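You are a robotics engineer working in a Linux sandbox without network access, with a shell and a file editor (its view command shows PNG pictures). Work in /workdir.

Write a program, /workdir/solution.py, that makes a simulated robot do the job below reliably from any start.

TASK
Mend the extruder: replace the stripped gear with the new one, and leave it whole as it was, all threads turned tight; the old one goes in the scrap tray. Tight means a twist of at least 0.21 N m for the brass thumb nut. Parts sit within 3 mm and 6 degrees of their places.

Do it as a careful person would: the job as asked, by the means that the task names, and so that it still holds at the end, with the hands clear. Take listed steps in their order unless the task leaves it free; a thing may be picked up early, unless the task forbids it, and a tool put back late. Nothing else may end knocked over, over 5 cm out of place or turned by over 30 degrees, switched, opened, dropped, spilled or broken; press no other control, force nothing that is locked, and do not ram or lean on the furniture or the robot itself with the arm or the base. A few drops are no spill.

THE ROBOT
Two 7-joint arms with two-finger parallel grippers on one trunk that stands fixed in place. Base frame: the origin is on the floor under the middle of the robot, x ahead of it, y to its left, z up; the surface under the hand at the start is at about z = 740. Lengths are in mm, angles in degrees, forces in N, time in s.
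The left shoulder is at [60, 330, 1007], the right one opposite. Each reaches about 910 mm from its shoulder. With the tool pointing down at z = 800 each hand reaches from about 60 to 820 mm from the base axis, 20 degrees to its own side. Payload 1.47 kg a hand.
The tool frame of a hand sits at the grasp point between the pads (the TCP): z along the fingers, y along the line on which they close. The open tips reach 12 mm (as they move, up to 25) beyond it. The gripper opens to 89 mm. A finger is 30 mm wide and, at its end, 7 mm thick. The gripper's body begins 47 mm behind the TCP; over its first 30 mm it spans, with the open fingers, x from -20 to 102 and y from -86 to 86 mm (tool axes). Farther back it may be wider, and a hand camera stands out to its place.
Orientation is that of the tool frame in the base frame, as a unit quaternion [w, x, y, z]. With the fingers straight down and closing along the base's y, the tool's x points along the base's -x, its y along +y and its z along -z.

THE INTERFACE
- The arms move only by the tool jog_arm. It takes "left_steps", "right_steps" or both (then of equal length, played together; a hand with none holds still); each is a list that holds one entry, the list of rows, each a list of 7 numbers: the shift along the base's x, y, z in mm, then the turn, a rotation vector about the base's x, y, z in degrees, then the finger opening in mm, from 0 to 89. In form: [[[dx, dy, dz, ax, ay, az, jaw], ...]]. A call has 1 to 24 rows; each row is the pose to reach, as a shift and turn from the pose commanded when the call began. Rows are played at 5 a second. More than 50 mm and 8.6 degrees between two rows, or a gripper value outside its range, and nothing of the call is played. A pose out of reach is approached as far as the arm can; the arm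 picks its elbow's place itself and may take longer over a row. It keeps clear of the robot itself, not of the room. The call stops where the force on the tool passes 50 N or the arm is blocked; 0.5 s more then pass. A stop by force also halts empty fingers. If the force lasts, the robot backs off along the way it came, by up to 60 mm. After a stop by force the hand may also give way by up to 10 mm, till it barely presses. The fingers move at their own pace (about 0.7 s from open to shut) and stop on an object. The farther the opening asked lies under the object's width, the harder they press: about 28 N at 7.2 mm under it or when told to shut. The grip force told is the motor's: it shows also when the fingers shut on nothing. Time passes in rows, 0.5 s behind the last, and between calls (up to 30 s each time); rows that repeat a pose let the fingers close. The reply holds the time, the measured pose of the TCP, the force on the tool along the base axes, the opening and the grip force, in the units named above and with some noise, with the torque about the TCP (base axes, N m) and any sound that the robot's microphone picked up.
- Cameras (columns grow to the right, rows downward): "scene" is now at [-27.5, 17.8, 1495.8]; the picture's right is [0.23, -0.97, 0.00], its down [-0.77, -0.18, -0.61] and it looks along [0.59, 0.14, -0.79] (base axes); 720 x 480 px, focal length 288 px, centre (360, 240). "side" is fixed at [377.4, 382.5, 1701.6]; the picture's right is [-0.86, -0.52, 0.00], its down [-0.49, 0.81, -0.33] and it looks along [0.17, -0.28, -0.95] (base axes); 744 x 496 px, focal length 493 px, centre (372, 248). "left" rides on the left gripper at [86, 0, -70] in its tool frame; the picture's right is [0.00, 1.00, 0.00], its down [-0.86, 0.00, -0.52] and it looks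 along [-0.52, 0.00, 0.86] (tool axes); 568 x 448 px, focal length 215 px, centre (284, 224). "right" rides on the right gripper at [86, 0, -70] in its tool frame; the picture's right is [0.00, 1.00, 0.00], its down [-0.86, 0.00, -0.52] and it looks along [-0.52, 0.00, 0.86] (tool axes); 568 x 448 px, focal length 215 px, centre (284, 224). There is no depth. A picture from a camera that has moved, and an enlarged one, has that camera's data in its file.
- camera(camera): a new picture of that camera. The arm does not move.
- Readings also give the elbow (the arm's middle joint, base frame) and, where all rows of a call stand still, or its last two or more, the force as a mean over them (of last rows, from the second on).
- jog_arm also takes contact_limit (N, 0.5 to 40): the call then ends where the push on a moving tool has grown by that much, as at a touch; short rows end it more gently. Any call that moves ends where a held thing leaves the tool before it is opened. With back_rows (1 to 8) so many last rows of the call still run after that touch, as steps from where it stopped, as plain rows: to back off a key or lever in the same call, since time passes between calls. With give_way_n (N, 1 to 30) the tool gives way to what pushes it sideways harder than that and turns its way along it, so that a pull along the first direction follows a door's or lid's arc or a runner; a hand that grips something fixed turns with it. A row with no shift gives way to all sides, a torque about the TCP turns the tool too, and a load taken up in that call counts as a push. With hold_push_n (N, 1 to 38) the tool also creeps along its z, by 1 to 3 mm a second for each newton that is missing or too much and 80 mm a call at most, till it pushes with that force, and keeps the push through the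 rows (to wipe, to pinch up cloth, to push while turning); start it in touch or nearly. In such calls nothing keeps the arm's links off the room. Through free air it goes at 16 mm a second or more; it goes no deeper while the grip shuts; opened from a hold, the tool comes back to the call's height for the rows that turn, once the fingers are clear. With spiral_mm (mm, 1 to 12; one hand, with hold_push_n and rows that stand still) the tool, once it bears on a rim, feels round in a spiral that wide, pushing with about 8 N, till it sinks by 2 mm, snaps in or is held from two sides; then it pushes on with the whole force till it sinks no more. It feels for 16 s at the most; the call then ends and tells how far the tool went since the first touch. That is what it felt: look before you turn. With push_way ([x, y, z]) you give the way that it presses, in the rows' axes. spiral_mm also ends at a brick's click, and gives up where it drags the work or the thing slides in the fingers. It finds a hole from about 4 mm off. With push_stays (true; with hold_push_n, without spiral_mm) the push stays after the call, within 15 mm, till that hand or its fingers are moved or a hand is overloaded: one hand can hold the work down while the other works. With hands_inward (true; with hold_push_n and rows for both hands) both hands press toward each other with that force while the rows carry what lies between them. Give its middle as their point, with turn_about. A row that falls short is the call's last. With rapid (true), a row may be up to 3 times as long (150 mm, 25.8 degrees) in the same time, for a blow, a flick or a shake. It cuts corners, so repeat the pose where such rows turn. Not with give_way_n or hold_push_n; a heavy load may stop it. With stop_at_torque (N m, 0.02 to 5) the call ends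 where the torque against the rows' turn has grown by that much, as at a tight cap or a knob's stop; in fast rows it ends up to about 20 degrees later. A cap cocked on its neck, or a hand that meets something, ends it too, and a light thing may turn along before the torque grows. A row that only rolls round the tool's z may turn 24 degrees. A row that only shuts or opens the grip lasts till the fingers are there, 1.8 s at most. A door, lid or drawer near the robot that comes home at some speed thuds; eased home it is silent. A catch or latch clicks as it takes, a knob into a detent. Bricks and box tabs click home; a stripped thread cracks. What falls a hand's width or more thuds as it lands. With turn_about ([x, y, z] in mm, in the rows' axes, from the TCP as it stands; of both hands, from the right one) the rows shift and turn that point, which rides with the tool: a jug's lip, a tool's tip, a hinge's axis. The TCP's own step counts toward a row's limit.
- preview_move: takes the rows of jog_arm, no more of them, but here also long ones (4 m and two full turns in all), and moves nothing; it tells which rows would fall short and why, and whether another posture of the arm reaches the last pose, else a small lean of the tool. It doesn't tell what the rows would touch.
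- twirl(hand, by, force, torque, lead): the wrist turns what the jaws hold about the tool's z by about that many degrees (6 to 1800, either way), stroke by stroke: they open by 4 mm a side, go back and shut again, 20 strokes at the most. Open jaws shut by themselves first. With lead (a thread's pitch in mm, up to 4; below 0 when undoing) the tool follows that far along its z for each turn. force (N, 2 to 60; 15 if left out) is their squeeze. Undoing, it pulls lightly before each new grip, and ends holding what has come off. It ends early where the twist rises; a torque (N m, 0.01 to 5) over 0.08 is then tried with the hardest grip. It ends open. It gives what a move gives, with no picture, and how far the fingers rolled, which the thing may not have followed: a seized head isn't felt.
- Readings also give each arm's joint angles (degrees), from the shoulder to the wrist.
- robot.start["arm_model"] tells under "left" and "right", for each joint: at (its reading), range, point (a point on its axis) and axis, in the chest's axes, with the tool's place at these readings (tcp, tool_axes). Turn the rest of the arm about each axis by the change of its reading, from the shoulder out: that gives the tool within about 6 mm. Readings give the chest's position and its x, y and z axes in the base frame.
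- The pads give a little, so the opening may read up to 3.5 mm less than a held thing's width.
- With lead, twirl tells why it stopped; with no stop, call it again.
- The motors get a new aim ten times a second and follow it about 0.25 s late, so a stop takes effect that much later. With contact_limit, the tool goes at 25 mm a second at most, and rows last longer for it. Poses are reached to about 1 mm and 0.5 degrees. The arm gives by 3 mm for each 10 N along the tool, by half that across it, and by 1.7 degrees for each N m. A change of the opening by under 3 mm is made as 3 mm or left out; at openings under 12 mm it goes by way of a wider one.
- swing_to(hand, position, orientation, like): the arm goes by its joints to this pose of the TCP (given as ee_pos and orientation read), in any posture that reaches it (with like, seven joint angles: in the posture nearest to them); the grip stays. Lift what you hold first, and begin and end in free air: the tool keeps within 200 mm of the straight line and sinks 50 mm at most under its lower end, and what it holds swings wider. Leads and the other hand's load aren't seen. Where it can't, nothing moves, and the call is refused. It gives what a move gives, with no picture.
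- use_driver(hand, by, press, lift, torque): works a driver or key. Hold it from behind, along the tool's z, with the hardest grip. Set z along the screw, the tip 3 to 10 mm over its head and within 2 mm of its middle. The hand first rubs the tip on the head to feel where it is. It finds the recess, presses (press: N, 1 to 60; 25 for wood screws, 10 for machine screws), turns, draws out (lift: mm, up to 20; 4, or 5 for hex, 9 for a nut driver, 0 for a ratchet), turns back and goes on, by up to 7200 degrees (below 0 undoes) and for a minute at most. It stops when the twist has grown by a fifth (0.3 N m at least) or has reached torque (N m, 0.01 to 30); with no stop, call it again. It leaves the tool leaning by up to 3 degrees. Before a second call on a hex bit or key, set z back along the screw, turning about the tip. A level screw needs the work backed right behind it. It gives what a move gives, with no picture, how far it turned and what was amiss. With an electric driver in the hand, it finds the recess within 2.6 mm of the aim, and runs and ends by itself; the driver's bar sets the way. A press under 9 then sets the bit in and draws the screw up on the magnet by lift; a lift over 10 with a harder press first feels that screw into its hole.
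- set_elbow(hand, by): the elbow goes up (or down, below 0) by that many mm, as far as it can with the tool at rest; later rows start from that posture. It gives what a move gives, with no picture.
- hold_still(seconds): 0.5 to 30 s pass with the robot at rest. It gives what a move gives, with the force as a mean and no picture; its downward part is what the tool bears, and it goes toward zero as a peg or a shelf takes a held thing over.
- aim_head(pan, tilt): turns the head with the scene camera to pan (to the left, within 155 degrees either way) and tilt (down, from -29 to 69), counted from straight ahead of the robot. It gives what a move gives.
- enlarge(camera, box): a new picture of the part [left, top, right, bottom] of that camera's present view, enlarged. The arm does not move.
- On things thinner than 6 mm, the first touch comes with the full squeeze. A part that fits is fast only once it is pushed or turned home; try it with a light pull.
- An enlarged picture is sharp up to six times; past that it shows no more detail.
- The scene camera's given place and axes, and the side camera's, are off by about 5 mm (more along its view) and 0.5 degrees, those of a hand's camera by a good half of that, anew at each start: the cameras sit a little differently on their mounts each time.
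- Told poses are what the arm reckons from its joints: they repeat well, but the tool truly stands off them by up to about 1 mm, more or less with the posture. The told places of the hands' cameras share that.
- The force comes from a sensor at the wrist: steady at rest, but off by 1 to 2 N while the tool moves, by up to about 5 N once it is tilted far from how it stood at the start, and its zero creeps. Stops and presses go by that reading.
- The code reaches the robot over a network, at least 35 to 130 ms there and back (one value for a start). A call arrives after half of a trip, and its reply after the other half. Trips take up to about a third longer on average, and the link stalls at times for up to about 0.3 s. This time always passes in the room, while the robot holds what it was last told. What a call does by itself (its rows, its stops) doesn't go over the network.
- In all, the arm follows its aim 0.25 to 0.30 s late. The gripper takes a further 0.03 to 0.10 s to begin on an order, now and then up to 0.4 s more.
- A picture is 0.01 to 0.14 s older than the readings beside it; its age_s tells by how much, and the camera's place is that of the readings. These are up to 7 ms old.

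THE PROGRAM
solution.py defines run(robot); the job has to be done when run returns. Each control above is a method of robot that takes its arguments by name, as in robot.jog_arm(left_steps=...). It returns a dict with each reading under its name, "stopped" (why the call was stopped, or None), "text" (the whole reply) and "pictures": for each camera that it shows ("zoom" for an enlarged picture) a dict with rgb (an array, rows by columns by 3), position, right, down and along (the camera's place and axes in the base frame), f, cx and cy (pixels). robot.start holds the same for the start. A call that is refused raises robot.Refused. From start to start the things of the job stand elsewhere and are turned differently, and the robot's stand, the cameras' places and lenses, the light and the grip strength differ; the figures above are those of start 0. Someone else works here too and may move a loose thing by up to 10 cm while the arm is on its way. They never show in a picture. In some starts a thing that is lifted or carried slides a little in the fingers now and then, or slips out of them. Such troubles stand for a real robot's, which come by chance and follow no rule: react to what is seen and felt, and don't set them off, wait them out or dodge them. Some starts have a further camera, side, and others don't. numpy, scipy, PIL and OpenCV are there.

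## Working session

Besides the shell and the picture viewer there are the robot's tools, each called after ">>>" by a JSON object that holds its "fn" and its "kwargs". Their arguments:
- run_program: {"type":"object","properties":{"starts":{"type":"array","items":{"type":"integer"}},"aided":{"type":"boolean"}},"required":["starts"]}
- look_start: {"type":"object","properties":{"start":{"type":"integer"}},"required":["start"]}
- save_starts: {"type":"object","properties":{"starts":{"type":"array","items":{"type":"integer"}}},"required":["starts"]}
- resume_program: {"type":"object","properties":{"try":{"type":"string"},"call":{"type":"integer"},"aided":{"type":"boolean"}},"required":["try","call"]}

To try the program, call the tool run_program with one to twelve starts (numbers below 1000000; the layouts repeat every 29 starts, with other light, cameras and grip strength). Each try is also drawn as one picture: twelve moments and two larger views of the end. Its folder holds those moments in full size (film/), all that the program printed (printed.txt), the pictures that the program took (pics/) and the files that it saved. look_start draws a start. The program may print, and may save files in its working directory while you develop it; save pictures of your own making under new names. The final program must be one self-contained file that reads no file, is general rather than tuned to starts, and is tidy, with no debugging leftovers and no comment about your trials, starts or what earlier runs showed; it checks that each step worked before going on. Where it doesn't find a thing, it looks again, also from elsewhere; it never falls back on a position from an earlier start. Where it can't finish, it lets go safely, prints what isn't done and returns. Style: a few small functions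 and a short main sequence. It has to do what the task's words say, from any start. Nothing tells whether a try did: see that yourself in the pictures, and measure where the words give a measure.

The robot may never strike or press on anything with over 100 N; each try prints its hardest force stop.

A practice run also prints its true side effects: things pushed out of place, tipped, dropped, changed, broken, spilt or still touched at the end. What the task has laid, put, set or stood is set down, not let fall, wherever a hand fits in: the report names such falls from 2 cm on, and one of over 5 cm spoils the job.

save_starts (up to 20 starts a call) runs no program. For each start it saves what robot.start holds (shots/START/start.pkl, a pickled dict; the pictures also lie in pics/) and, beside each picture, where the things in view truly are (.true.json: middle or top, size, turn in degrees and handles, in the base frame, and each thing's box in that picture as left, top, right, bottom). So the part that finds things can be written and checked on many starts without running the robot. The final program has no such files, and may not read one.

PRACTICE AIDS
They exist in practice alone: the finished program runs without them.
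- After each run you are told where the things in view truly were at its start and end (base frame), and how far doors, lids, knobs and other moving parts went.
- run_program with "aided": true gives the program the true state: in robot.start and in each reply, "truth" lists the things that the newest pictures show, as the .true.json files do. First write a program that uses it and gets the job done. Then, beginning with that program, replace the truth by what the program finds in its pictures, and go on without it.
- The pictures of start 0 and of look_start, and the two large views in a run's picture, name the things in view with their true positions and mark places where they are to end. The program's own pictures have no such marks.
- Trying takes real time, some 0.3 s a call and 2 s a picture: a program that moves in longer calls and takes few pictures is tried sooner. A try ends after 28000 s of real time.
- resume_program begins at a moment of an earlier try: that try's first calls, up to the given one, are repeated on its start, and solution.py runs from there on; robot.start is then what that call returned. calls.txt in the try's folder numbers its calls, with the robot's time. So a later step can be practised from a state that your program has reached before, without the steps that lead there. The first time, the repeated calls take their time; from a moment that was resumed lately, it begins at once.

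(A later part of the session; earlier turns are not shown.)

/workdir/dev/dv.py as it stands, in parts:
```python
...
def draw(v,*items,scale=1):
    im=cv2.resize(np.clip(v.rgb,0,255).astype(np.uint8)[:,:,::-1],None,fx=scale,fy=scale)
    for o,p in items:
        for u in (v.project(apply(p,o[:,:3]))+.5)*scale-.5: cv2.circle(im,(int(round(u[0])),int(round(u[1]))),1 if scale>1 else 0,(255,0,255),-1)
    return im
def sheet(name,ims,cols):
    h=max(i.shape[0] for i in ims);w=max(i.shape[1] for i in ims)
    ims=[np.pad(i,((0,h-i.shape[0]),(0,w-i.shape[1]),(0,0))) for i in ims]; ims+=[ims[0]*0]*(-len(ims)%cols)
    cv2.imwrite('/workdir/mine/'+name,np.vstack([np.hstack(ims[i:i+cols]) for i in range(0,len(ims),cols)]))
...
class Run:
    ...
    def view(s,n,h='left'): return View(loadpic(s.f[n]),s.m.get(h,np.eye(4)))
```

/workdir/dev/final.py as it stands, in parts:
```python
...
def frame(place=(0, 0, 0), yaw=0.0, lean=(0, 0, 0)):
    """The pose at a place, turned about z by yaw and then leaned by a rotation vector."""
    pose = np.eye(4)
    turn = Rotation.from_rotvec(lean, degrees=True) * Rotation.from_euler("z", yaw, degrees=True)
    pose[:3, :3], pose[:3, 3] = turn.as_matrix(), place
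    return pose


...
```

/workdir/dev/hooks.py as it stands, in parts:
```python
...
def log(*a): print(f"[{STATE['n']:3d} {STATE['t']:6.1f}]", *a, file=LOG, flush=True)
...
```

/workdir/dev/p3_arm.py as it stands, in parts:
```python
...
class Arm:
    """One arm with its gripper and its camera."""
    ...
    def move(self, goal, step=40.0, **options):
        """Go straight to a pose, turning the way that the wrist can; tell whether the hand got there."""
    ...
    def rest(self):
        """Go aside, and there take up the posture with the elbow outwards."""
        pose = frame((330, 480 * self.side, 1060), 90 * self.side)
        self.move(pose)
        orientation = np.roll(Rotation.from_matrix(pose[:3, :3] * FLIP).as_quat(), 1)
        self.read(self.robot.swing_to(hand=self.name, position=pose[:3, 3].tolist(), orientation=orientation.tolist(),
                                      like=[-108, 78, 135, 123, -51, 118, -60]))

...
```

>>> {"fn": "run_program", "kwargs": {"starts": [0,1,3,4,7,8,9,10,11,12,13,14], "aided": true}}

```text
start 0: the program ran to its end; ended at 1204 s after 443 calls; force stops 0; side effects: none; picture: runs/021_start0/film.png
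truly, at the start (base frame, mm): new gear middle [526.0, 336.0, 753.0], turned -160.0 degrees; large drive gear middle [533.0, 60.0, 828.0], turned -90.0 degrees; gear bridge middle [533.0, 90.0, 844.0], turned -90.0 degrees; brass thumb nut middle [533.0, 163.0, 855.0], turned -90.0 degrees; brass thumb nut middle [533.0, 17.0, 855.0], turned -90.0 degrees; stripped gear middle [533.0, 96.0, 818.0], turned -90.0 degrees; scrap tray top [588.0, -135.0, 744.0], turned -90.0 degrees; scrap tray middle [588.0, -135.0, 751.0], turned -90.0 degrees
truly, at the end (base frame, mm): new gear middle [533.0, 96.0, 818.0], turned 180.0 degrees; large drive gear middle [533.0, 60.0, 828.0], turned -90.0 degrees; gear bridge middle [533.0, 90.0, 844.0], turned -90.0 degrees; brass thumb nut middle [533.0, 163.0, 855.0], turned 77.0 degrees; brass thumb nut middle [533.0, 17.0, 855.0], turned 73.0 degrees; stripped gear middle [589.0, -135.0, 757.0], turned 179.0 degrees; scrap tray top [588.0, -135.0, 744.0], turned -90.0 degrees; scrap tray middle [588.0, -135.0, 751.0], turned -90.0 degrees; extruder leaflet middle [852.0, 117.0, 873.0], turned -96.0 degrees
311 screw_on the thumb nut 2 is not in its seat
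355 find the thumb nut 2 is not to be seen
  true [('brass th', [533.0, 163.0, 855.0], 0), ('brass th', [533.0, 17.0, 855.0], 0)]
399 find the thumb nut 2 is not to be seen
  true [('brass th', [533.0, 163.0, 855.0], 0), ('brass th', [533.0, 17.0, 855.0], 0)]
443 find the thumb nut 2 is not to be seen
  true [('brass th', [533.0, 163.0, 855.0], 0), ('brass th', [533.0, 17.0, 855.0], 0)]
ENDED Trouble('the thumb nut 2 is not to be seen')

start 1: the program ran to its end; ended at 1318 s after 318 calls; force stops 0; side effects: none; picture: runs/021_start1/film.png
truly, at the start (base frame, mm): new gear middle [443.0, 126.0, 753.0], turned 79.0 degrees; large drive gear middle [583.0, 59.0, 828.0], turned -90.0 degrees; gear bridge middle [583.0, 90.0, 844.0], turned -90.0 degrees; brass thumb nut middle [583.0, 163.0, 855.0], turned -90.0 degrees; brass thumb nut middle [583.0, 17.0, 855.0], turned -90.0 degrees; stripped gear middle [583.0, 96.0, 818.0], turned -90.0 degrees; scrap tray top [638.0, -135.0, 744.0], turned -90.0 degrees
truly, at the end (base frame, mm): new gear middle [583.0, 96.0, 818.0], turned 58.0 degrees; large drive gear middle [583.0, 59.0, 828.0], turned -71.0 degrees; gear bridge middle [583.0, 89.0, 844.0], turned -90.0 degrees; brass thumb nut middle [583.0, 163.0, 855.0], turned 72.0 degrees; brass thumb nut middle [583.0, 17.0, 855.0], turned -147.0 degrees; stripped gear middle [638.0, -135.0, 757.0], turned -30.0 degrees; scrap tray top [638.0, -135.0, 744.0], turned -90.0 degrees
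steps done 12

start 3: the program ran to its end; ended at 1195 s after 319 calls; force stops 0; side effects: none; picture: runs/021_start3/film.png
truly, at the start (base frame, mm): new gear middle [469.0, 119.0, 753.0], turned -159.0 degrees; large drive gear middle [583.0, 9.0, 828.0], turned -90.0 degrees; gear bridge middle [583.0, 40.0, 844.0], turned -90.0 degrees; brass thumb nut middle [583.0, 113.0, 855.0], turned -90.0 degrees; brass thumb nut middle [583.0, -33.0, 855.0], turned -90.0 degrees; stripped gear middle [583.0, 46.0, 818.0], turned -90.0 degrees; scrap tray top [638.0, -185.0, 744.0], turned -90.0 degrees; scrap tray middle [638.0, -185.0, 751.0], turned -90.0 degrees
truly, at the end (base frame, mm): new gear middle [583.0, 46.0, 818.0], turned -150.0 degrees; large drive gear middle [583.0, 9.0, 828.0], turned -105.0 degrees; gear bridge middle [583.0, 40.0, 844.0], turned -90.0 degrees; brass thumb nut middle [583.0, 113.0, 855.0], turned -76.0 degrees; brass thumb nut middle [583.0, -33.0, 855.0], turned -103.0 degrees; stripped gear middle [638.0, -186.0, 757.0], turned -180.0 degrees; scrap tray top [638.0, -185.0, 744.0], turned -90.0 degrees
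steps done 12

start 4: the program ran to its end; ended at 722 s after 247 calls; force stops 0; side effects: none; picture: runs/021_start4/film.png
truly, at the start (base frame, mm): new gear middle [704.0, 195.0, 753.0], turned -117.0 degrees; large drive gear middle [583.0, 59.0, 828.0], turned -90.0 degrees; gear bridge middle [583.0, 90.0, 844.0], turned -90.0 degrees; brass thumb nut middle [583.0, 163.0, 855.0], turned -90.0 degrees; brass thumb nut middle [583.0, 17.0, 855.0], turned -90.0 degrees; stripped gear middle [583.0, 96.0, 818.0], turned -90.0 degrees; scrap tray top [638.0, -135.0, 744.0], turned -90.0 degrees
truly, at the end (base frame, mm): new gear middle [583.0, 96.0, 818.0], turned -118.0 degrees; large drive gear middle [583.0, 60.0, 828.0], turned -105.0 degrees; gear bridge middle [453.0, 155.0, 744.0], turned -90.0 degrees; brass thumb nut middle [588.0, 260.0, 747.0], turned 73.0 degrees; brass thumb nut middle [483.0, 20.0, 747.0], turned 163.0 degrees; stripped gear middle [638.0, -135.0, 757.0], turned 0.0 degrees; scrap tray top [638.0, -135.0, 744.0], turned -90.0 degrees; extruder leaflet middle [924.0, 117.0, 873.0], turned -86.0 degrees; scrap tray middle [638.0, -135.0, 751.0], turned -90.0 degrees
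134 park the left arm was stopped on its way
  true []
222 fetch no hand can get at the place for the bushing
  true []
230 fetch no hand can get at the place for the bushing
  true []
238 fetch no hand can get at the place for the bushing
  true []
247 fetch no hand can get at the place for the bushing
ENDED Trouble('no hand can get at the place for the bushing')

start 7: the program ran to its end; ended at 1355 s after 324 calls; force stops 0; side effects: none; picture: runs/021_start7/film.png
truly, at the start (base frame, mm): new gear middle [450.0, -96.0, 753.0], turned -89.0 degrees; large drive gear middle [533.0, 10.0, 828.0], turned -90.0 degrees; gear bridge middle [533.0, 40.0, 844.0], turned -90.0 degrees; brass thumb nut middle [533.0, 113.0, 855.0], turned -90.0 degrees; brass thumb nut middle [533.0, -33.0, 855.0], turned -90.0 degrees; stripped gear middle [533.0, 46.0, 818.0], turned -90.0 degrees; scrap tray top [588.0, -185.0, 744.0], turned -90.0 degrees; scrap tray middle [588.0, -185.0, 751.0], turned -90.0 degrees
truly, at the end (base frame, mm): new gear middle [533.0, 46.0, 818.0], turned -60.0 degrees; large drive gear middle [533.0, 9.0, 828.0], turned -75.0 degrees; gear bridge middle [533.0, 40.0, 844.0], turned -90.0 degrees; brass thumb nut middle [533.0, 113.0, 855.0], turned -80.0 degrees; brass thumb nut middle [533.0, -33.0, 855.0], turned 125.0 degrees; stripped gear middle [588.0, -185.0, 757.0], turned 0.0 degrees; scrap tray top [588.0, -185.0, 744.0], turned -90.0 degrees
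steps done 12

start 8: the program ran to its end; ended at 712 s after 229 calls; force stops 0; side effects: ext idler is still touched; picture: runs/021_start8/film.png
truly, at the start (base frame, mm): new gear middle [715.0, 63.0, 753.0], turned 59.0 degrees; large drive gear middle [583.0, -41.0, 828.0], turned -90.0 degrees; gear bridge middle [583.0, -10.0, 844.0], turned -90.0 degrees; brass thumb nut middle [583.0, 63.0, 855.0], turned -90.0 degrees; brass thumb nut middle [583.0, -83.0, 855.0], turned -90.0 degrees; stripped gear middle [583.0, -4.0, 818.0], turned -90.0 degrees; scrap tray top [638.0, -235.0, 744.0], turned -90.0 degrees; scrap tray middle [638.0, -235.0, 751.0], turned -90.0 degrees
truly, at the end (base frame, mm): new gear middle [513.0, 176.0, 761.0], turned 90.0 degrees; large drive gear middle [529.0, -170.0, 751.0], turned 82.0 degrees; gear bridge middle [453.0, 55.0, 744.0], turned -90.0 degrees; brass thumb nut middle [588.0, 160.0, 747.0], turned 88.0 degrees; brass thumb nut middle [484.0, -80.0, 747.0], turned -17.0 degrees; stripped gear middle [639.0, -235.0, 757.0], turned 0.0 degrees; scrap tray top [638.0, -235.0, 744.0], turned -90.0 degrees; extruder leaflet middle [910.0, 37.0, 873.0], turned -82.0 degrees; scrap tray middle [638.0, -235.0, 751.0], turned -90.0 degrees
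136 set_down the right arm was stopped on its way
  true []
192 approach the new gear is not where it was
  true [('new gear', [744.0, 15.0, 753.0], 0), ('large dr', [529.0, -170.0, 751.0], 0), ('gear bri', [453.0, 55.0, 744.0], 0), ('stripped', [639.0, -235.0, 757.0], 0)]
215 set_down the new gear did not come to stand where it should
222 set_down the new gear did not come to stand where it should
229 set_down the new gear did not come to stand where it should
ENDED Trouble('the new gear did not come to stand where it should')

start 9: the program ran to its end; ended at 628 s after 171 calls; force stops 0; side effects: ext nut1 on the floor; picture: runs/021_start9/film.png
truly, at the start (base frame, mm): new gear middle [524.0, 117.0, 753.0], turned -92.0 degrees; large drive gear middle [633.0, 59.0, 828.0], turned -90.0 degrees; gear bridge middle [633.0, 90.0, 844.0], turned -90.0 degrees; brass thumb nut middle [633.0, 163.0, 855.0], turned -90.0 degrees; brass thumb nut middle [633.0, 17.0, 855.0], turned -90.0 degrees; stripped gear middle [633.0, 96.0, 818.0], turned -90.0 degrees; scrap tray top [688.0, -135.0, 744.0], turned -90.0 degrees; scrap tray middle [688.0, -135.0, 751.0], turned -90.0 degrees
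truly, at the end (base frame, mm): new gear middle [524.0, 117.0, 753.0], turned -92.0 degrees; large drive gear middle [633.0, 59.0, 828.0], turned -90.0 degrees; gear bridge middle [633.0, 90.0, 844.0], turned -90.0 degrees; brass thumb nut middle [639.0, 259.0, 747.0], turned 58.0 degrees; brass thumb nut middle [804.0, -174.0, 14.0], turned 174.0 degrees; stripped gear middle [633.0, 96.0, 818.0], turned -90.0 degrees; scrap tray top [688.0, -135.0, 744.0], turned -90.0 degrees; scrap tray middle [688.0, -135.0, 751.0], turned -90.0 degrees
96 park the left arm was stopped on its way
121 find the thumb nut 2 is not to be seen
  true [('brass th', [639.0, 259.0, 747.0], 0), ('brass th', [804.0, -174.0, 14.0], 90)]
146 find the thumb nut 2 is not to be seen
  true [('brass th', [639.0, 259.0, 747.0], 0), ('brass th', [804.0, -174.0, 14.0], 90)]
171 find the thumb nut 2 is not to be seen
  true [('brass th', [639.0, 259.0, 747.0], 0), ('brass th', [804.0, -174.0, 14.0], 90)]
ENDED Trouble('the thumb nut 2 is not to be seen')

start 10: the program ran to its end; ended at 1185 s after 317 calls; force stops 0; side effects: none; picture: runs/021_start10/film.png
truly, at the start (base frame, mm): new gear middle [538.0, 259.0, 753.0], turned -142.0 degrees; large drive gear middle [633.0, 9.0, 828.0], turned -90.0 degrees; gear bridge middle [633.0, 40.0, 844.0], turned -90.0 degrees; brass thumb nut middle [633.0, 113.0, 855.0], turned -90.0 degrees; brass thumb nut middle [633.0, -33.0, 855.0], turned -90.0 degrees; stripped gear middle [633.0, 46.0, 818.0], turned -90.0 degrees; scrap tray top [688.0, -185.0, 744.0], turned -90.0 degrees
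truly, at the end (base frame, mm): new gear middle [633.0, 46.0, 818.0], turned -150.0 degrees; large drive gear middle [634.0, 10.0, 828.0], turned -90.0 degrees; gear bridge middle [633.0, 39.0, 844.0], turned -90.0 degrees; brass thumb nut middle [633.0, 113.0, 855.0], turned 102.0 degrees; brass thumb nut middle [633.0, -33.0, 855.0], turned -98.0 degrees; stripped gear middle [690.0, -186.0, 757.0], turned 0.0 degrees; scrap tray top [688.0, -185.0, 744.0], turned -90.0 degrees
steps done 12

start 11: the program ran to its end; ended at 732 s after 248 calls; force stops 0; side effects: ext worn is still touched; picture: runs/021_start11/film.png
truly, at the start (base frame, mm): new gear middle [806.0, -3.0, 753.0], turned 102.0 degrees; large drive gear middle [683.0, 59.0, 828.0], turned -90.0 degrees; gear bridge middle [683.0, 90.0, 844.0], turned -90.0 degrees; brass thumb nut middle [683.0, 163.0, 855.0], turned -90.0 degrees; brass thumb nut middle [683.0, 17.0, 855.0], turned -90.0 degrees; stripped gear middle [683.0, 96.0, 818.0], turned -90.0 degrees; scrap tray top [738.0, -135.0, 744.0], turned -90.0 degrees
truly, at the end (base frame, mm): new gear middle [806.0, -3.0, 753.0], turned 102.0 degrees; large drive gear middle [599.0, -115.0, 751.0], turned -98.0 degrees; gear bridge middle [553.0, 155.0, 744.0], turned -90.0 degrees; brass thumb nut middle [688.0, 259.0, 747.0], turned -122.0 degrees; brass thumb nut middle [585.0, 20.0, 747.0], turned -167.0 degrees; stripped gear middle [614.0, 275.0, 882.0], turned -150.0 degrees; scrap tray top [738.0, -135.0, 744.0], turned -90.0 degrees; extruder leaflet middle [990.0, 147.0, 873.0], turned -82.0 degrees
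167 park there is no room to set the stripped gear down
  true [('new gear', [806.0, -3.0, 753.0], 0), ('large dr', [599.0, -115.0, 751.0], 0), ('gear bri', [553.0, 155.0, 744.0], 0), ('stripped', [614.0, 275.0, 753.0], 0)]
194 park there is no room to set the stripped gear down
  true [('new gear', [806.0, -3.0, 753.0], 0), ('large dr', [599.0, -115.0, 751.0], 0), ('gear bri', [553.0, 155.0, 744.0], 0), ('stripped', [613.0, 276.0, 753.0], 0)]
221 park there is no room to set the stripped gear down
  true [('new gear', [806.0, -3.0, 753.0], 0), ('large dr', [599.0, -115.0, 751.0], 0), ('gear bri', [553.0, 155.0, 744.0], 0), ('stripped', [614.0, 275.0, 753.0], 0)]
248 park there is no room to set the stripped gear down
ENDED Trouble('there is no room to set the stripped gear down')

start 12: the program ran to its end; ended at 1275 s after 341 calls; force stops 0; side effects: none; picture: runs/021_start12/film.png
truly, at the start (base frame, mm): new gear middle [378.0, 255.0, 753.0], turned -165.0 degrees; large drive gear middle [533.0, 59.0, 828.0], turned -90.0 degrees; gear bridge middle [533.0, 90.0, 844.0], turned -90.0 degrees; brass thumb nut middle [533.0, 163.0, 855.0], turned -90.0 degrees; brass thumb nut middle [533.0, 17.0, 855.0], turned -90.0 degrees; stripped gear middle [533.0, 96.0, 818.0], turned -90.0 degrees; scrap tray top [530.0, -82.0, 744.0], turned 99.0 degrees; scrap tray middle [530.0, -82.0, 751.0], turned 99.0 degrees
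truly, at the end (base frame, mm): new gear middle [533.0, 96.0, 818.0], turned -60.0 degrees; large drive gear middle [533.0, 59.0, 828.0], turned -90.0 degrees; gear bridge middle [533.0, 90.0, 844.0], turned -90.0 degrees; brass thumb nut middle [533.0, 163.0, 855.0], turned 83.0 degrees; brass thumb nut middle [533.0, 17.0, 855.0], turned 80.0 degrees; stripped gear middle [529.0, -82.0, 757.0], turned -21.0 degrees; scrap tray top [530.0, -82.0, 744.0], turned 99.0 degrees
197 fetch the left arm was stopped on its way
  true [('new gear', [368.0, 255.0, 753.0], 0), ('large dr', [418.0, -55.0, 751.0], 0), ('gear bri', [373.0, 110.0, 744.0], 0), ('stripped', [529.0, -82.0, 757.0], 0)]
209 approach the new gear is not where it was
  true [('new gear', [447.0, 220.0, 753.0], 0), ('large dr', [418.0, -55.0, 751.0], 0), ('gear bri', [373.0, 110.0, 744.0], 0), ('stripped', [529.0, -82.0, 757.0], 0)]
steps done 12

start 13: the program ran to its end; ended at 1125 s after 312 calls; force stops 0; side effects: none; picture: runs/021_start13/film.png
truly, at the start (base frame, mm): new gear middle [530.0, 171.0, 753.0], turned 172.0 degrees; large drive gear middle [533.0, -41.0, 828.0], turned -90.0 degrees; gear bridge middle [533.0, -10.0, 844.0], turned -90.0 degrees; brass thumb nut middle [533.0, 63.0, 855.0], turned -90.0 degrees; brass thumb nut middle [533.0, -83.0, 855.0], turned -90.0 degrees; stripped gear middle [533.0, -4.0, 818.0], turned -90.0 degrees; scrap tray top [487.0, -167.0, 744.0], turned 10.0 degrees; scrap tray middle [487.0, -167.0, 751.0], turned 10.0 degrees
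truly, at the end (base frame, mm): new gear middle [533.0, -4.0, 818.0], turned 150.0 degrees; large drive gear middle [533.0, -40.0, 828.0], turned -105.0 degrees; gear bridge middle [533.0, -9.0, 844.0], turned -90.0 degrees; brass thumb nut middle [533.0, 63.0, 855.0], turned -136.0 degrees; brass thumb nut middle [533.0, -83.0, 855.0], turned -88.0 degrees; stripped gear middle [487.0, -168.0, 757.0], turned 70.0 degrees; scrap tray top [487.0, -167.0, 744.0], turned 10.0 degrees
steps done 12

start 14: the program ran to its end; ended at 926 s after 308 calls; force stops 0; side effects: none; picture: runs/021_start14/film.png
truly, at the start (base frame, mm): new gear middle [593.0, 241.0, 753.0], turned -117.0 degrees; large drive gear middle [633.0, 9.0, 828.0], turned -90.0 degrees; gear bridge middle [633.0, 40.0, 844.0], turned -90.0 degrees; brass thumb nut middle [633.0, 113.0, 855.0], turned -90.0 degrees; brass thumb nut middle [633.0, -33.0, 855.0], turned -90.0 degrees; stripped gear middle [633.0, 46.0, 818.0], turned -90.0 degrees; scrap tray top [605.0, -133.0, 744.0], turned -118.0 degrees; scrap tray middle [605.0, -133.0, 751.0], turned -118.0 degrees
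truly, at the end (base frame, mm): 
69 park the left arm was stopped on its way
  true []
272 approach the thumb nut 1 is not where it was
  true []
284 approach the thumb nut 1 is not where it was
  true []
296 approach the thumb nut 1 is not where it was
  true []
308 approach the thumb nut 1 is not where it was
ENDED Trouble('the thumb nut 1 is not where it was')
```

```bash
cd /workdir; cat > dev/tr.sh <<'EOF'
#!/bin/sh
# usage: tr.sh run first last -> log lines of these calls
awk -v a=$2 -v b=$3 '{n=substr($0,2,index($0,".")); split(n,f," "); if ($0 ~ /^\[/ && f[1]+0>=a && f[1]+0<=b) print}' /workdir/runs/$1/log.txt | sed "s/ \+/ /g; s/stopped in row/row/; s/'contact_limit'/cl/; s/ q \[[^]]*\]//; s/ T \[[^]]*\]//; s/jog_arm //; s/{} //; s/ \[\]$//; s/; the commanded pose is now the measured one//" | cut -c1-${4:-200}
EOF
chmod +x dev/tr.sh; grep -h "left the tool" runs/021_start*/log.txt | wc -l; for s in "4 130 134" "8 132 136" "9 93 96" "12 193 197" "14 66 69"; do set -- $s; echo "== $1"; dev/tr.sh 021_start$1 $2 $3; done
```

```text
5
== 4
[130 558.0] left {cl: 20} [582.6 96.1 875.8] F [-0.2 0.4 -0.9] gap 14.8 25.0
[131 559.0] left [582.9 95.9 895.4] F [ 0.1 0.3 -0.1] gap 14.8 24.6
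[131 559.0] park left/0
[132 560.8] left [497.8 -38.8 895.5] F [-0.2 0.4 -0.5] gap 14.8 24.7
[132 560.8] check_grasp
[133 560.8] see bushing 0.78 [497.7 -39.3 868.8] yaw -37.5 tilt 0.7 moved [-0.1 0.2 -0. ] | true [498.0, -40.0] 868.0 yaw -121.0 tilt 1
[133 560.8] grasp bushing [ 0.5 -0.2] [ -0.3 0. -26.7] yaw -97.6 tilt 0.6
[134 562.0] left [498.7 -39.4 895.4] F [-0.5 0.4 -0.5] gap 5.2 0.0 ['heard: thud', 'row 2 (left hand): the held thing left the tool']
[134 562.0] TROUBLE park the left arm was stopped on its way
[134 562.0] recover bushing
== 8
[132 563.4] right [583.1 -3.4 896. ] F [ 0.1 0. -0.2] gap 14.8 23.7
[132 563.4] park right/0
[133 565.6] right [512.3 130.3 894.7] F [ 0.1 0.1 -0.4] gap 14.8 23.7
[133 565.6] check_grasp
[134 565.6] see bushing 0.91 [512.6 130.7 869.5] yaw 55.7 tilt 0.3 moved [0.2 0.7 1. ] | true [513.0, 130.0] 868.0 yaw -41.0 tilt 0
[134 565.6] grasp bushing [0.1 0.2] [ 0.1 0.5 -25.2] yaw 85.6 tilt 0.2
[135 566.8] right [512.7 130. 896.4] F [-0.1 -0.1 -0.2] gap 14.8 23.9
[135 566.8] set_down
[136 567.9] right [512.2 130.1 796.5] F [ 0. -0.4 0.2] gap 5.2 0.0 ['row 4 (right hand): the held thing left the tool']
[136 567.9] TROUBLE set_down the right arm was stopped on its way
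[136 567.9] recover bushing
== 9
[ 93 498.9] left {cl: 20} [632.8 17.5 899.4] F [ 0.7 0.2 -0.7] gap 26.6 27.9
[ 94 500.1] left [632.8 17.4 899.3] F [ 0.7 0.2 -0.9] gap 26.6 28.2
[ 94 500.1] park left/0
[ 95 504.8] left [583.1 18.6 899.1] F [ 0.9 -0.1 -0.6] gap 26.6 27.8
[ 96 509.3] left [534.3 19.7 898.3] F [ 0.4 0.1 -0.3] gap 0.0 14.7 ['heard: thud', 'row 20 (left hand): the held thing left the tool']
[ 96 509.3] TROUBLE park the left arm was stopped on its way
[ 96 509.3] recover thumb nut 2
== 12
[193 741.1] see new gear 0.86 [377.5 255.2 740.4] yaw -15.6 tilt 0.0 moved [0. 0. 0.] | true [378.0, 255.0] 740.0 yaw -165.0 tilt 0
[194 743.6] left {cl: 6} [377.6 255. 778.5] F [ 0.3 -0.2 0.4] gap 38.7 0.1
[195 744.8] left [377.5 255. 778.6] F [0.2 0. 0.5] gap 26.9 22.1
[196 748.0] left {cl: 20} [377.5 255.1 822.3] F [ 0.1 0. -0.2] gap 26.9 27.4
[197 749.3] left [377.3 255.1 907. ] F [0.5 0. 0.4] gap 16.0 0.0 ['heard: thud', 'row 4 (left hand): the held thing left the tool']
[197 749.3] TROUBLE fetch the left arm was stopped on its way
[197 749.3] recover new gear
== 14
[ 66 297.7] left [633.4 113.1 890.1] F [-0.4 -0.3 0.1] gap 27.4 28.2
[ 67 299.1] left {cl: 20} [634.1 113.1 898.5] F [-0.1 -0.4 0.1] gap 27.4 28.0
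[ 68 300.1] left [634. 113.1 898.2] F [-0.1 -0.4 0. ] gap 27.4 28.1
[ 68 300.1] park left/0
[ 69 305.0] left [532.3 106. 898. ] F [-0.4 -0.3 0.4] gap 19.4 0.1 ['heard: thud', 'row 20 (left hand): the held thing left the tool']
[ 69 305.0] TROUBLE park the left arm was stopped on its way
[ 69 305.0] recover thumb nut 1
```

```bash
cd /workdir; dev/tr.sh 021_start0 300 312 330; echo; dev/tr.sh 021_start8 200 229
```

```text
[300 927.2] left {'hold_push_n': 5} [532.4 17.4 883. ] F [ 4.9 -9.1 4.4] gap 27.5 22.9
[301 988.9] twirl left {'by': 1800, 'force': 20, 'lead': 1.0, 'torque': 0.3} [533.4 16.6 881.1] F [ 0.6 -0.8 0.1] gap 41.3 0.1 ['fingers rolled: 1040.0', 'strokes: 7']
[302 988.9] see thumb nut 2 0.93 [532.9 16.9 851.9] yaw 93.2 tilt 1.0 moved [ 0.3 0.7 -2.5] | true [533.0, 17.0] 851.0 yaw 121.0 tilt 0
[303 989.9] left [532.4 16.7 881.2] F [ 0.7 -0.6 0.1] gap 41.3 0.1
[304 1049.3] twirl left {'by': 1800, 'force': 20, 'lead': 1.0, 'torque': 0.3} [532.8 16.4 880.3] F [ 0.6 -0.6 0.1] gap 41.3 0.0 ['fingers rolled: 900.0', 'strokes: 6']
[305 1049.3] see thumb nut 2 0.93 [533. 16.8 849.5] yaw 92.2 tilt 1.0 moved [ 0.1 -0.1 -2.4] | true [533.0, 17.0] 849.0 yaw -60.0 tilt 0
[306 1050.4] left [532.8 16.4 879.2] F [ 0.3 -0.6 -0.3] gap 41.3 0.0
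[307 1083.5] twirl left {'by': 1800, 'force': 20, 'lead': 1.0, 'torque': 0.3} [533. 16.7 878.2] F [ 0.7 -0.5 0. ] gap 41.3 0.0 ['fingers rolled: 207.0', 'strokes: 4', 'stopped: the twist at the wrist rose to the torque asked for']
[308 1083.5] see thumb nut 2 0.89 [534. 15.6 850.1] yaw 90.6 tilt 1.0 moved [ 1. -1.3 0.7] | true [533.0, 17.0] 848.0 yaw 73.0 tilt 0
[309 1084.6] left [532.7 16.7 879.4] F [ 0.4 -0.6 -0.2] gap 41.3 0.0
[310 1085.5] left [532.5 16.3 898.5] F [ 0.5 -0.3 0.1] gap 41.3 0.1
[311 1085.5] see thumb nut 2 0.89 [534. 15.5 849.9] yaw 90.6 tilt 1.0 moved [-0. -0.1 -0.2] | true [533.0, 17.0] 848.0 yaw 73.0 tilt 0
[311 1085.5] TROUBLE screw_on the thumb nut 2 is not in its seat
[311 1085.5] recover thumb nut 2
[312 1086.6] left [532.5 16.7 897.7] F [ 0.4 -0.5 -0.1] gap 41.3 0.1

[200 668.2] left [ 329.3 479.9 1059.7] F [ 0.5 -0.7 0.1] gap 40.5 0.1
[201 669.0] swing_to left [ 329.7 479.9 1059.7] F [ 0.4 -0.6 -0.3] gap 40.5 0.0
[202 673.2] right [738.1 13.4 912. ] F [-0.2 -0.3 0.1] gap 38.8 0.0
[203 673.2] see new gear 0.94 [744.8 16. 741.1] yaw 3.5 tilt 0.0 moved [0.2 0.5 0. ] | true [744.0, 15.0] 740.0 yaw 63.0 tilt 0
[204 674.4] right [738.3 12.9 911.9] F [-0.1 -0.1 -0.2] gap 38.8 0.0
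[205 675.8] right [738.1 13.4 802.2] F [-0.1 -0.4 0. ] gap 38.8 0.1
[206 675.8] see new gear 0.80 [744.4 15.5 741.1] yaw 3.5 tilt 0.0 moved [-0.4 -0.5 0. ] | true [744.0, 15.0] 740.0 yaw 63.0 tilt 0
[207 678.2] right {cl: 6} [738.6 13.4 783.2] F [-0.1 -0.4 -0.1] gap 38.8 0.1
[208 679.9] right [738.3 13.5 784.2] F [-0.2 -0.4 -0.1] gap 26.8 27.4
[209 683.0] right {cl: 20} [738.1 13.5 828.2] F [-0.2 -0.4 -0.3] gap 26.8 27.7
[210 684.4] right [738.2 14. 912.4] F [-0.5 -0.3 -0.2] gap 26.8 27.4
[210 684.4] park right/32 right/0
[211 687.2] right [507.8 170.7 912.1] F [ 0. -0.5 -0.2] gap 26.8 27.4
[211 687.2] check_grasp
[212 687.2] see new gear 0.51 [512.5 175.5 869.8] yaw 30.0 tilt 0.4 moved [0.4 0.3 0.8] | true [513.0, 175.0] 868.0 yaw 90.0 tilt 0
[212 687.2] grasp new gear [-8. 30.6] [ 16.5 0.1 -39.5] yaw 164.9 tilt 31.6
[213 688.4] right [508.7 170.7 912.3] F [ 0. -0.3 -0.2] gap 26.8 27.5
[213 688.4] set_down
[214 689.8] right [508.4 170.9 813.4] F [ 0. -0.1 -0.3] gap 26.8 28.1
[215 691.8] right {cl: 4} [508.5 171.3 791.9] F [-0.4 -0.3 0.2] gap 26.8 27.5 ['row 7 (right hand): CONTACT']
[215 691.8] TROUBLE set_down the new gear did not come to stand where it should
[215 691.8] recover new gear
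[216 695.0] right {cl: 20} [508.7 170.9 835.7] F [ 0.1 -0.4 -0.3] gap 26.8 27.2
[217 696.1] right [508.4 171.4 912.4] F [-0.3 -0.4 -0.4] gap 26.8 27.1
[217 696.1] park right/0
[218 697.5] right [508.5 170.4 912. ] F [-0.1 -0.4 -0.4] gap 26.8 27.7
[218 697.5] check_grasp
[219 697.5] see new gear 0.51 [512.8 174.9 869.6] yaw 29.9 tilt 0.1 moved [-0.6 -0. -0. ] | true [513.0, 175.0] 868.0 yaw 90.0 tilt 0
[219 697.5] grasp new gear [-7.9 30.7] [ 16.9 -0.3 -39.3] yaw 164.9 tilt 31.7
[220 698.7] right [508.6 170.4 911.9] F [-0.1 -0.3 -0.4] gap 26.8 27.3
[220 698.7] set_down
[221 700.1] right [508.5 171.1 813.5] F [-0.1 -0.5 -0.3] gap 26.8 28.3
[222 702.1] right {cl: 4} [509. 171.8 791.8] F [-0.2 -0.5 0.2] gap 26.8 27.3 ['row 7 (right hand): CONTACT']
[222 702.1] TROUBLE set_down the new gear did not come to stand where it should
[222 702.1] recover new gear
[223 705.3] right {cl: 20} [509.5 171.1 836. ] F [-0.2 -0.4 -0.3] gap 26.8 27.6
[224 706.5] right [508.8 171.2 912.4] F [-0.1 -0.2 -0.4] gap 26.8 27.5
[224 706.5] park right/0
[225 707.8] right [508.8 171.3 912.1] F [ 0. -0.3 -0.3] gap 26.8 28.2
[225 707.8] check_grasp
[226 707.8] see new gear 0.50 [513.7 175.6 869.6] yaw 30.0 tilt 0.1 moved [ 0.5 -0.2 -0.1] | true [514.0, 175.0] 868.0 yaw 90.0 tilt 0
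[226 707.8] grasp new gear [-8. 30.7] [ 16.9 0.1 -39.5] yaw 164.9 tilt 31.8
[227 709.0] right [508.3 170.8 912.9] F [ 0. -0.3 -0.3] gap 26.8 27.8
[227 709.0] set_down
[228 710.4] right [508.2 170.4 813. ] F [-0.2 -0.5 -0.3] gap 26.8 28.2
[229 712.5] right {cl: 4} [508. 171.8 792. ] F [-0.1 -0.6 0.3] gap 26.8 27.3 ['row 7 (right hand): CONTACT']
[229 712.5] TROUBLE set_down the new gear did not come to stand where it should
[229 712.5] Traceback (most recent call last):
```

```bash
cd /workdir; dev/tr.sh 021_start14 70 82 | grep -v "^\[[0-9 .]*\] \(left\|right\|swing\)"; dev/tr.sh 021_start14 268 285 | grep -v "^\[[0-9 .]*\] \(left\|right\|swing\)"; echo; dev/tr.sh 021_start4 135 146 | grep -v "^\[[0-9 .]*\] \(left\|right\|swing\)"; echo; dev/tr.sh 021_start8 137 146 | grep -v "^\[[0-9 .]*\] \(left\|right\|swing\)"
```

```text
[ 73 314.3] find thumb nut 1
[ 76 317.2] see thumb nut 1 0.14 NONE at [645.3 -84.9 740.8] yaw 0.0 tilt 0.0 
[ 77 317.2] see thumb nut 1 0.16 NONE at [990.3 -39.9 740.8] yaw 0.0 tilt 0.0 
[ 78 317.2] see thumb nut 1 0.16 NONE at [1011.3 26.1 740.8] yaw 0.0 tilt 0.0 
[ 79 317.2] see thumb nut 1 0.21 NONE at [951.3 -78.9 740.8] yaw 0.0 tilt 0.0 
[ 82 321.2] see thumb nut 1 0.16 NONE at [636.3 -93.9 740.8] yaw 0.0 tilt 0.0 
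[269 887.8] see thumb nut 1 0.72 [480.2 384.9 740.8] yaw 6.9 tilt 0.0 moved [-1.3 -0.1 -0. ] 
[272 890.4] see thumb nut 1 0.52 NONE at [480.2 384.9 740.8] yaw 6.9 tilt 0.0 
[272 890.4] TROUBLE approach the thumb nut 1 is not where it was
[272 890.4] recover thumb nut 1
[276 896.0] find thumb nut 1
[279 897.7] see thumb nut 1 0.93 [479.6 386.5 740.8] yaw 6.9 tilt 0.0 moved [-3.6 -1.3 -0. ] 
[279 897.7] TRUE
[279 897.7] screw_on thumb nut 1
[279 897.7] fetch thumb nut 1 left/0
[279 897.7] approach thumb nut 1 left/0
[281 899.6] see thumb nut 1 0.71 [480.3 385. 740.8] yaw 6.9 tilt 0.0 moved [ 0.7 -1.5 -0. ] 
[284 902.2] see thumb nut 1 0.50 NONE at [480.3 385. 740.8] yaw 6.9 tilt 0.0 
[284 902.2] TROUBLE approach the thumb nut 1 is not where it was
[284 902.2] recover thumb nut 1

[138 571.9] find bushing
[141 574.9] see bushing 0.31 NONE at [588.9 138. 740.7] yaw 0.0 tilt 0.0 
[142 574.9] see bushing 0.51 NONE at [921.9 -96. 740.7] yaw 0.0 tilt 0.0 
[143 574.9] see bushing 0.47 [916.3 -18.9 740.7] yaw 5.8 tilt 0.0 moved [ 0.5 -0.9 -0. ] 
[143 574.9] TRUE
[143 574.9] take_off bushing
[143 574.9] attempt drive gear
[143 574.9] take_off drive gear
[143 574.9] approach drive gear left/0
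[145 576.9] see drive gear 0.83 [582.8 59.7 817.7] yaw 7.2 tilt 0.0 moved [-0.1 -0.2 0. ] | true [583.0, 59.0] 817.0 yaw -90.0 tilt 0

[140 578.1] find bushing
[143 581.7] see bushing 0.48 [ 911. -103.9 741.1] yaw -3.1 tilt 0.0 moved [ 1. -0.9 0. ] 
[143 581.7] TRUE
[143 581.7] take_off bushing
[143 581.7] attempt drive gear
[143 581.7] take_off drive gear
[143 581.7] approach drive gear right/0
[145 583.5] see drive gear 0.80 [583. -40.2 818.1] yaw -7.5 tilt 0.0 moved [0. 0.2 0. ] | true [583.0, -41.0] 817.0 yaw -90.0 tilt 0
```

View /workdir/runs/021_start14/film.png

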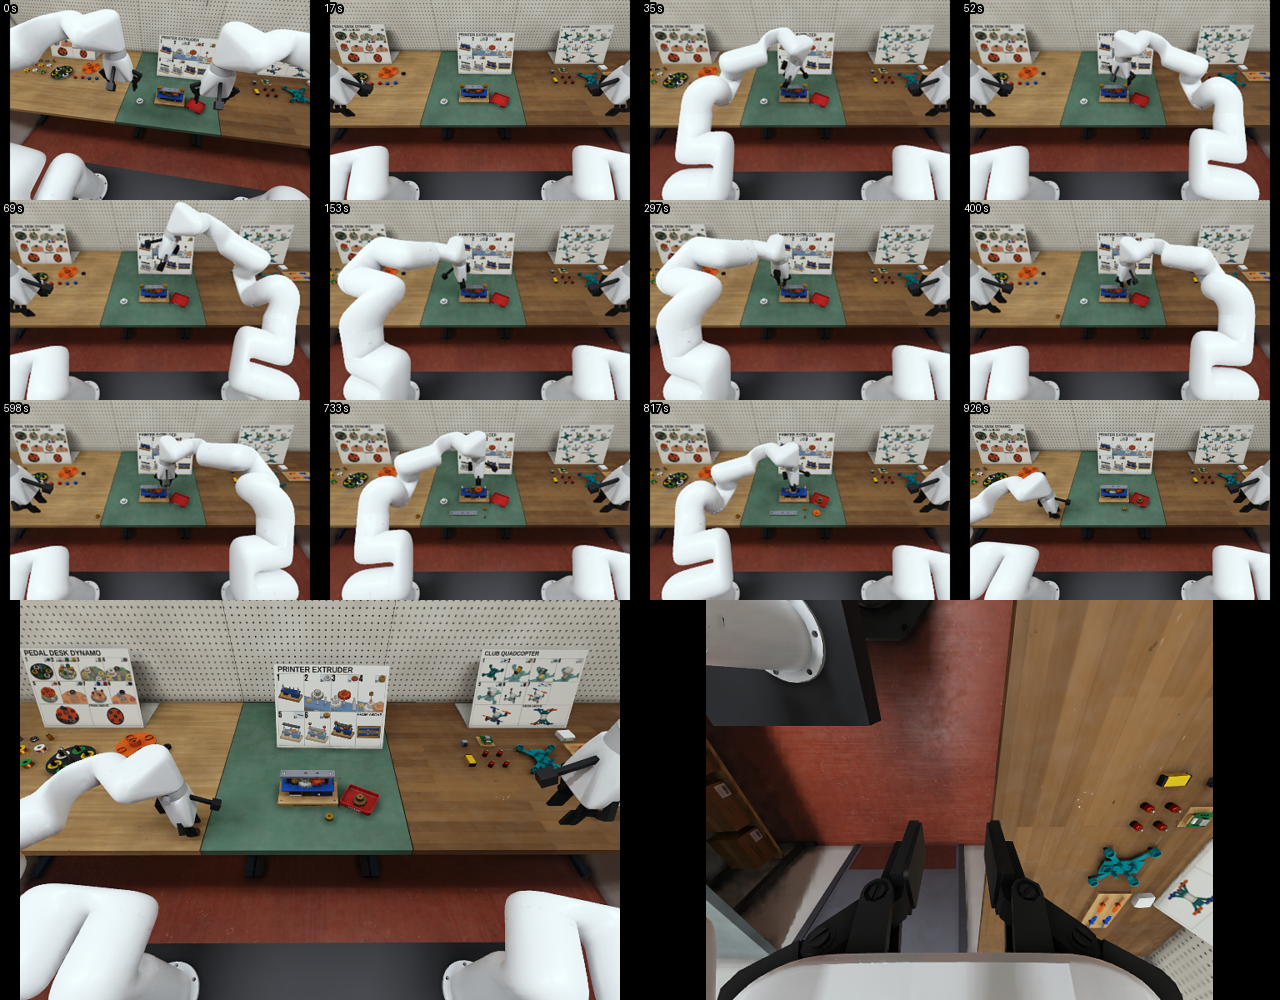

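```bash
cd /tmp; cat > t1.py <<'EOF'
from dv import *
ims=[]
for name,ns in (('021_start4',(140,143)),('021_start8',(142,143)),('021_start14',(279,284))):
    r=Run(name)
    for n in ns: ims.append(draw(r.view(n,'left')))
sheet('z1.png',ims,2)
EOF
python t1.py
```

```text
(no output)
```

View /workdir/mine/z1.png

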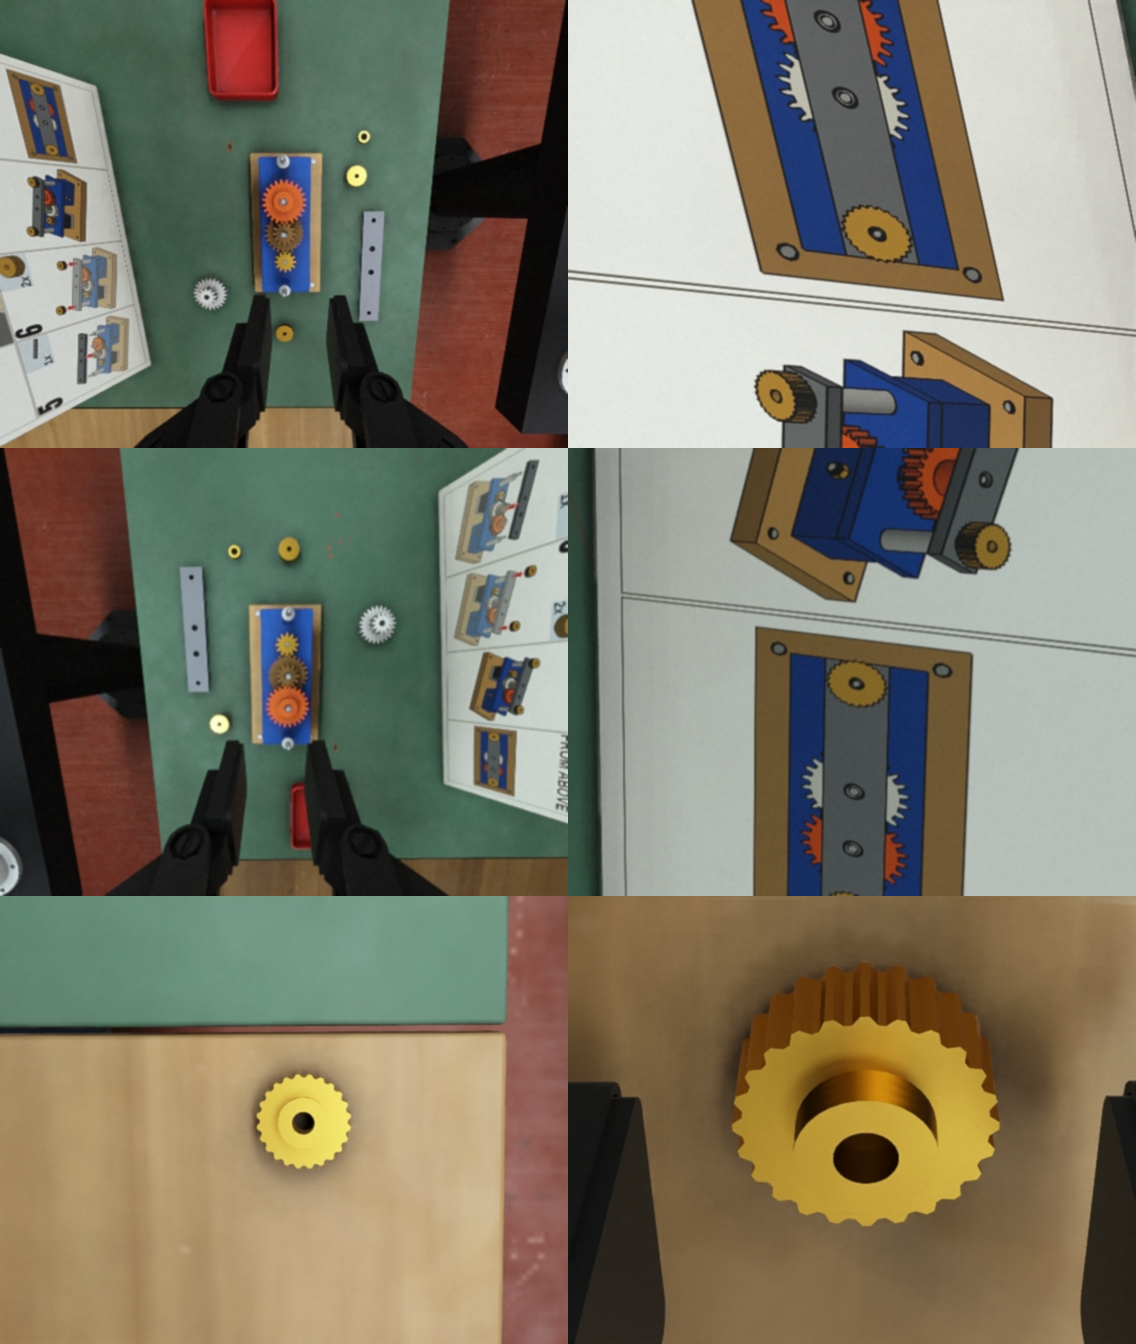

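```bash
cd /workdir; cp dev/final.py dev/keep_021.py; cat dev/p1_vision.py dev/p2_parts.py dev/p3_arm.py > solution.py; cat >> solution.py <<'EOF'

def run(robot):
    np.set_printoptions(precision=1, suppress=True, linewidth=250)
    arms = [Arm(robot, n) for n in ('right','left')]
    for arm in arms: arm.rest()
    J = lambda: [round(x) for x in arm.reply['left_joint angles']]
    for jaw, yaw, pitches in ((28,90,(0,15,30,45,60,-15,-30)),(40,90,(0,)),(15,90,(0,)),(64,90,(0,)),(28,135,(60,-30)),(28,180,(60,-30)),(28,45,(60,-30))):
        arm.jaw=jaw
        for p in pitches:
            H = lambda z: frame((560,260,z),yaw) @ frame(lean=(0,p,0))
            ok = arm.move(H(850)) and arm.move(H(778))
            if ok: arm.move(H(752), 1.3, contact_limit=3)
            r=np.radians(abs(p))
            print(jaw,yaw,p,ok,'z',round(arm.pose[2,3]-740,1),'square',round(25*np.cos(r)+15*np.sin(r),1),'gap',arm.gap,J(), arm.reply['text'].split('out of reach')[1][50:130] if 'out of reach' in arm.reply['text'] else '')
            arm.move(H(850))
    arm.rest()
EOF
```

```text
(no output)
```

>>> {"fn": "run_program", "kwargs": {"starts": [5], "aided": true}}

```text
start 5: the program ran to its end; ended at 143 s after 70 calls; force stops 0; side effects: none; picture: runs/022_start5/film.png
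truly, at the start (base frame, mm): new gear middle [633.0, 104.0, 753.0], turned -78.0 degrees; large drive gear middle [683.0, -91.0, 828.0], turned -90.0 degrees; gear bridge middle [683.0, -60.0, 844.0], turned -90.0 degrees; brass thumb nut middle [683.0, 13.0, 855.0], turned -90.0 degrees; brass thumb nut middle [683.0, -133.0, 855.0], turned -90.0 degrees; stripped gear middle [683.0, -54.0, 818.0], turned -90.0 degrees; scrap tray top [738.0, -285.0, 744.0], turned -90.0 degrees
truly, at the end (base frame, mm): new gear middle [633.0, 104.0, 753.0], turned -78.0 degrees; large drive gear middle [683.0, -91.0, 828.0], turned -90.0 degrees; gear bridge middle [683.0, -60.0, 844.0], turned -90.0 degrees; brass thumb nut middle [683.0, 13.0, 855.0], turned -90.0 degrees; brass thumb nut middle [683.0, -133.0, 855.0], turned -90.0 degrees; stripped gear middle [683.0, -54.0, 818.0], turned -90.0 degrees; scrap tray top [738.0, -285.0, 744.0], turned -90.0 degrees
28 90 0 True z 25.0 square 25.0 gap 28.1 [-59, 77, 83, 114, -81, 79, -36] 
28 90 15 True z 28.1 square 28.0 gap 28.1 [-67, 85, 85, 116, -77, 72, -44] 
28 90 30 True z 29.2 square 29.2 gap 28.1 [-73, 94, 85, 115, -72, 68, -53] 
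28 90 45 True z 28.2 square 28.3 gap 28.1 [-78, 100, 83, 113, -63, 63, -64] 
28 90 60 True z 25.4 square 25.5 gap 28.1 [-80, 101, 78, 110, -45, 58, -79] 
28 90 -15 True z 28.0 square 28.0 gap 28.1 [-44, 55, 69, 112, -71, 73, -33] 
28 90 -30 True z 28.3 square 29.2 gap 28.1 [-31, 54, 62, 107, -73, 84, -28] 
40 90 0 True z 24.0 square 25.0 gap 40.1 [-55, 59, 72, 115, -67, 62, -40] 
15 90 0 True z 25.1 square 25.0 gap 14.9 [-55, 59, 71, 115, -66, 62, -41] 
64 90 0 True z 20.2 square 25.0 gap 63.6 [-54, 59, 70, 115, -66, 61, -41] 
28 135 60 True z 25.6 square 25.5 gap 27.6 [-84, 88, 60, 127, -120, 6, 13] 
28 135 -30 True z 29.1 square 29.2 gap 27.6 [-24, 59, 56, 87, -54, 93, -1] 
28 180 60 True z 25.4 square 25.5 gap 27.6 [-58, 46, 60, 144, -165, 54, 133] 
28 180 -30 True z 29.3 square 29.2 gap 27.6 [-29, 61, 54, 81, -36, 90, 29] 
28 45 60 True z 25.5 square 25.5 gap 27.6 [-44, 96, 84, 62, -38, 107, -111] 
28 45 -30 True z 29.2 square 29.2 gap 27.6 [-52, 60, 76, 127, -101, 76, -58]
```

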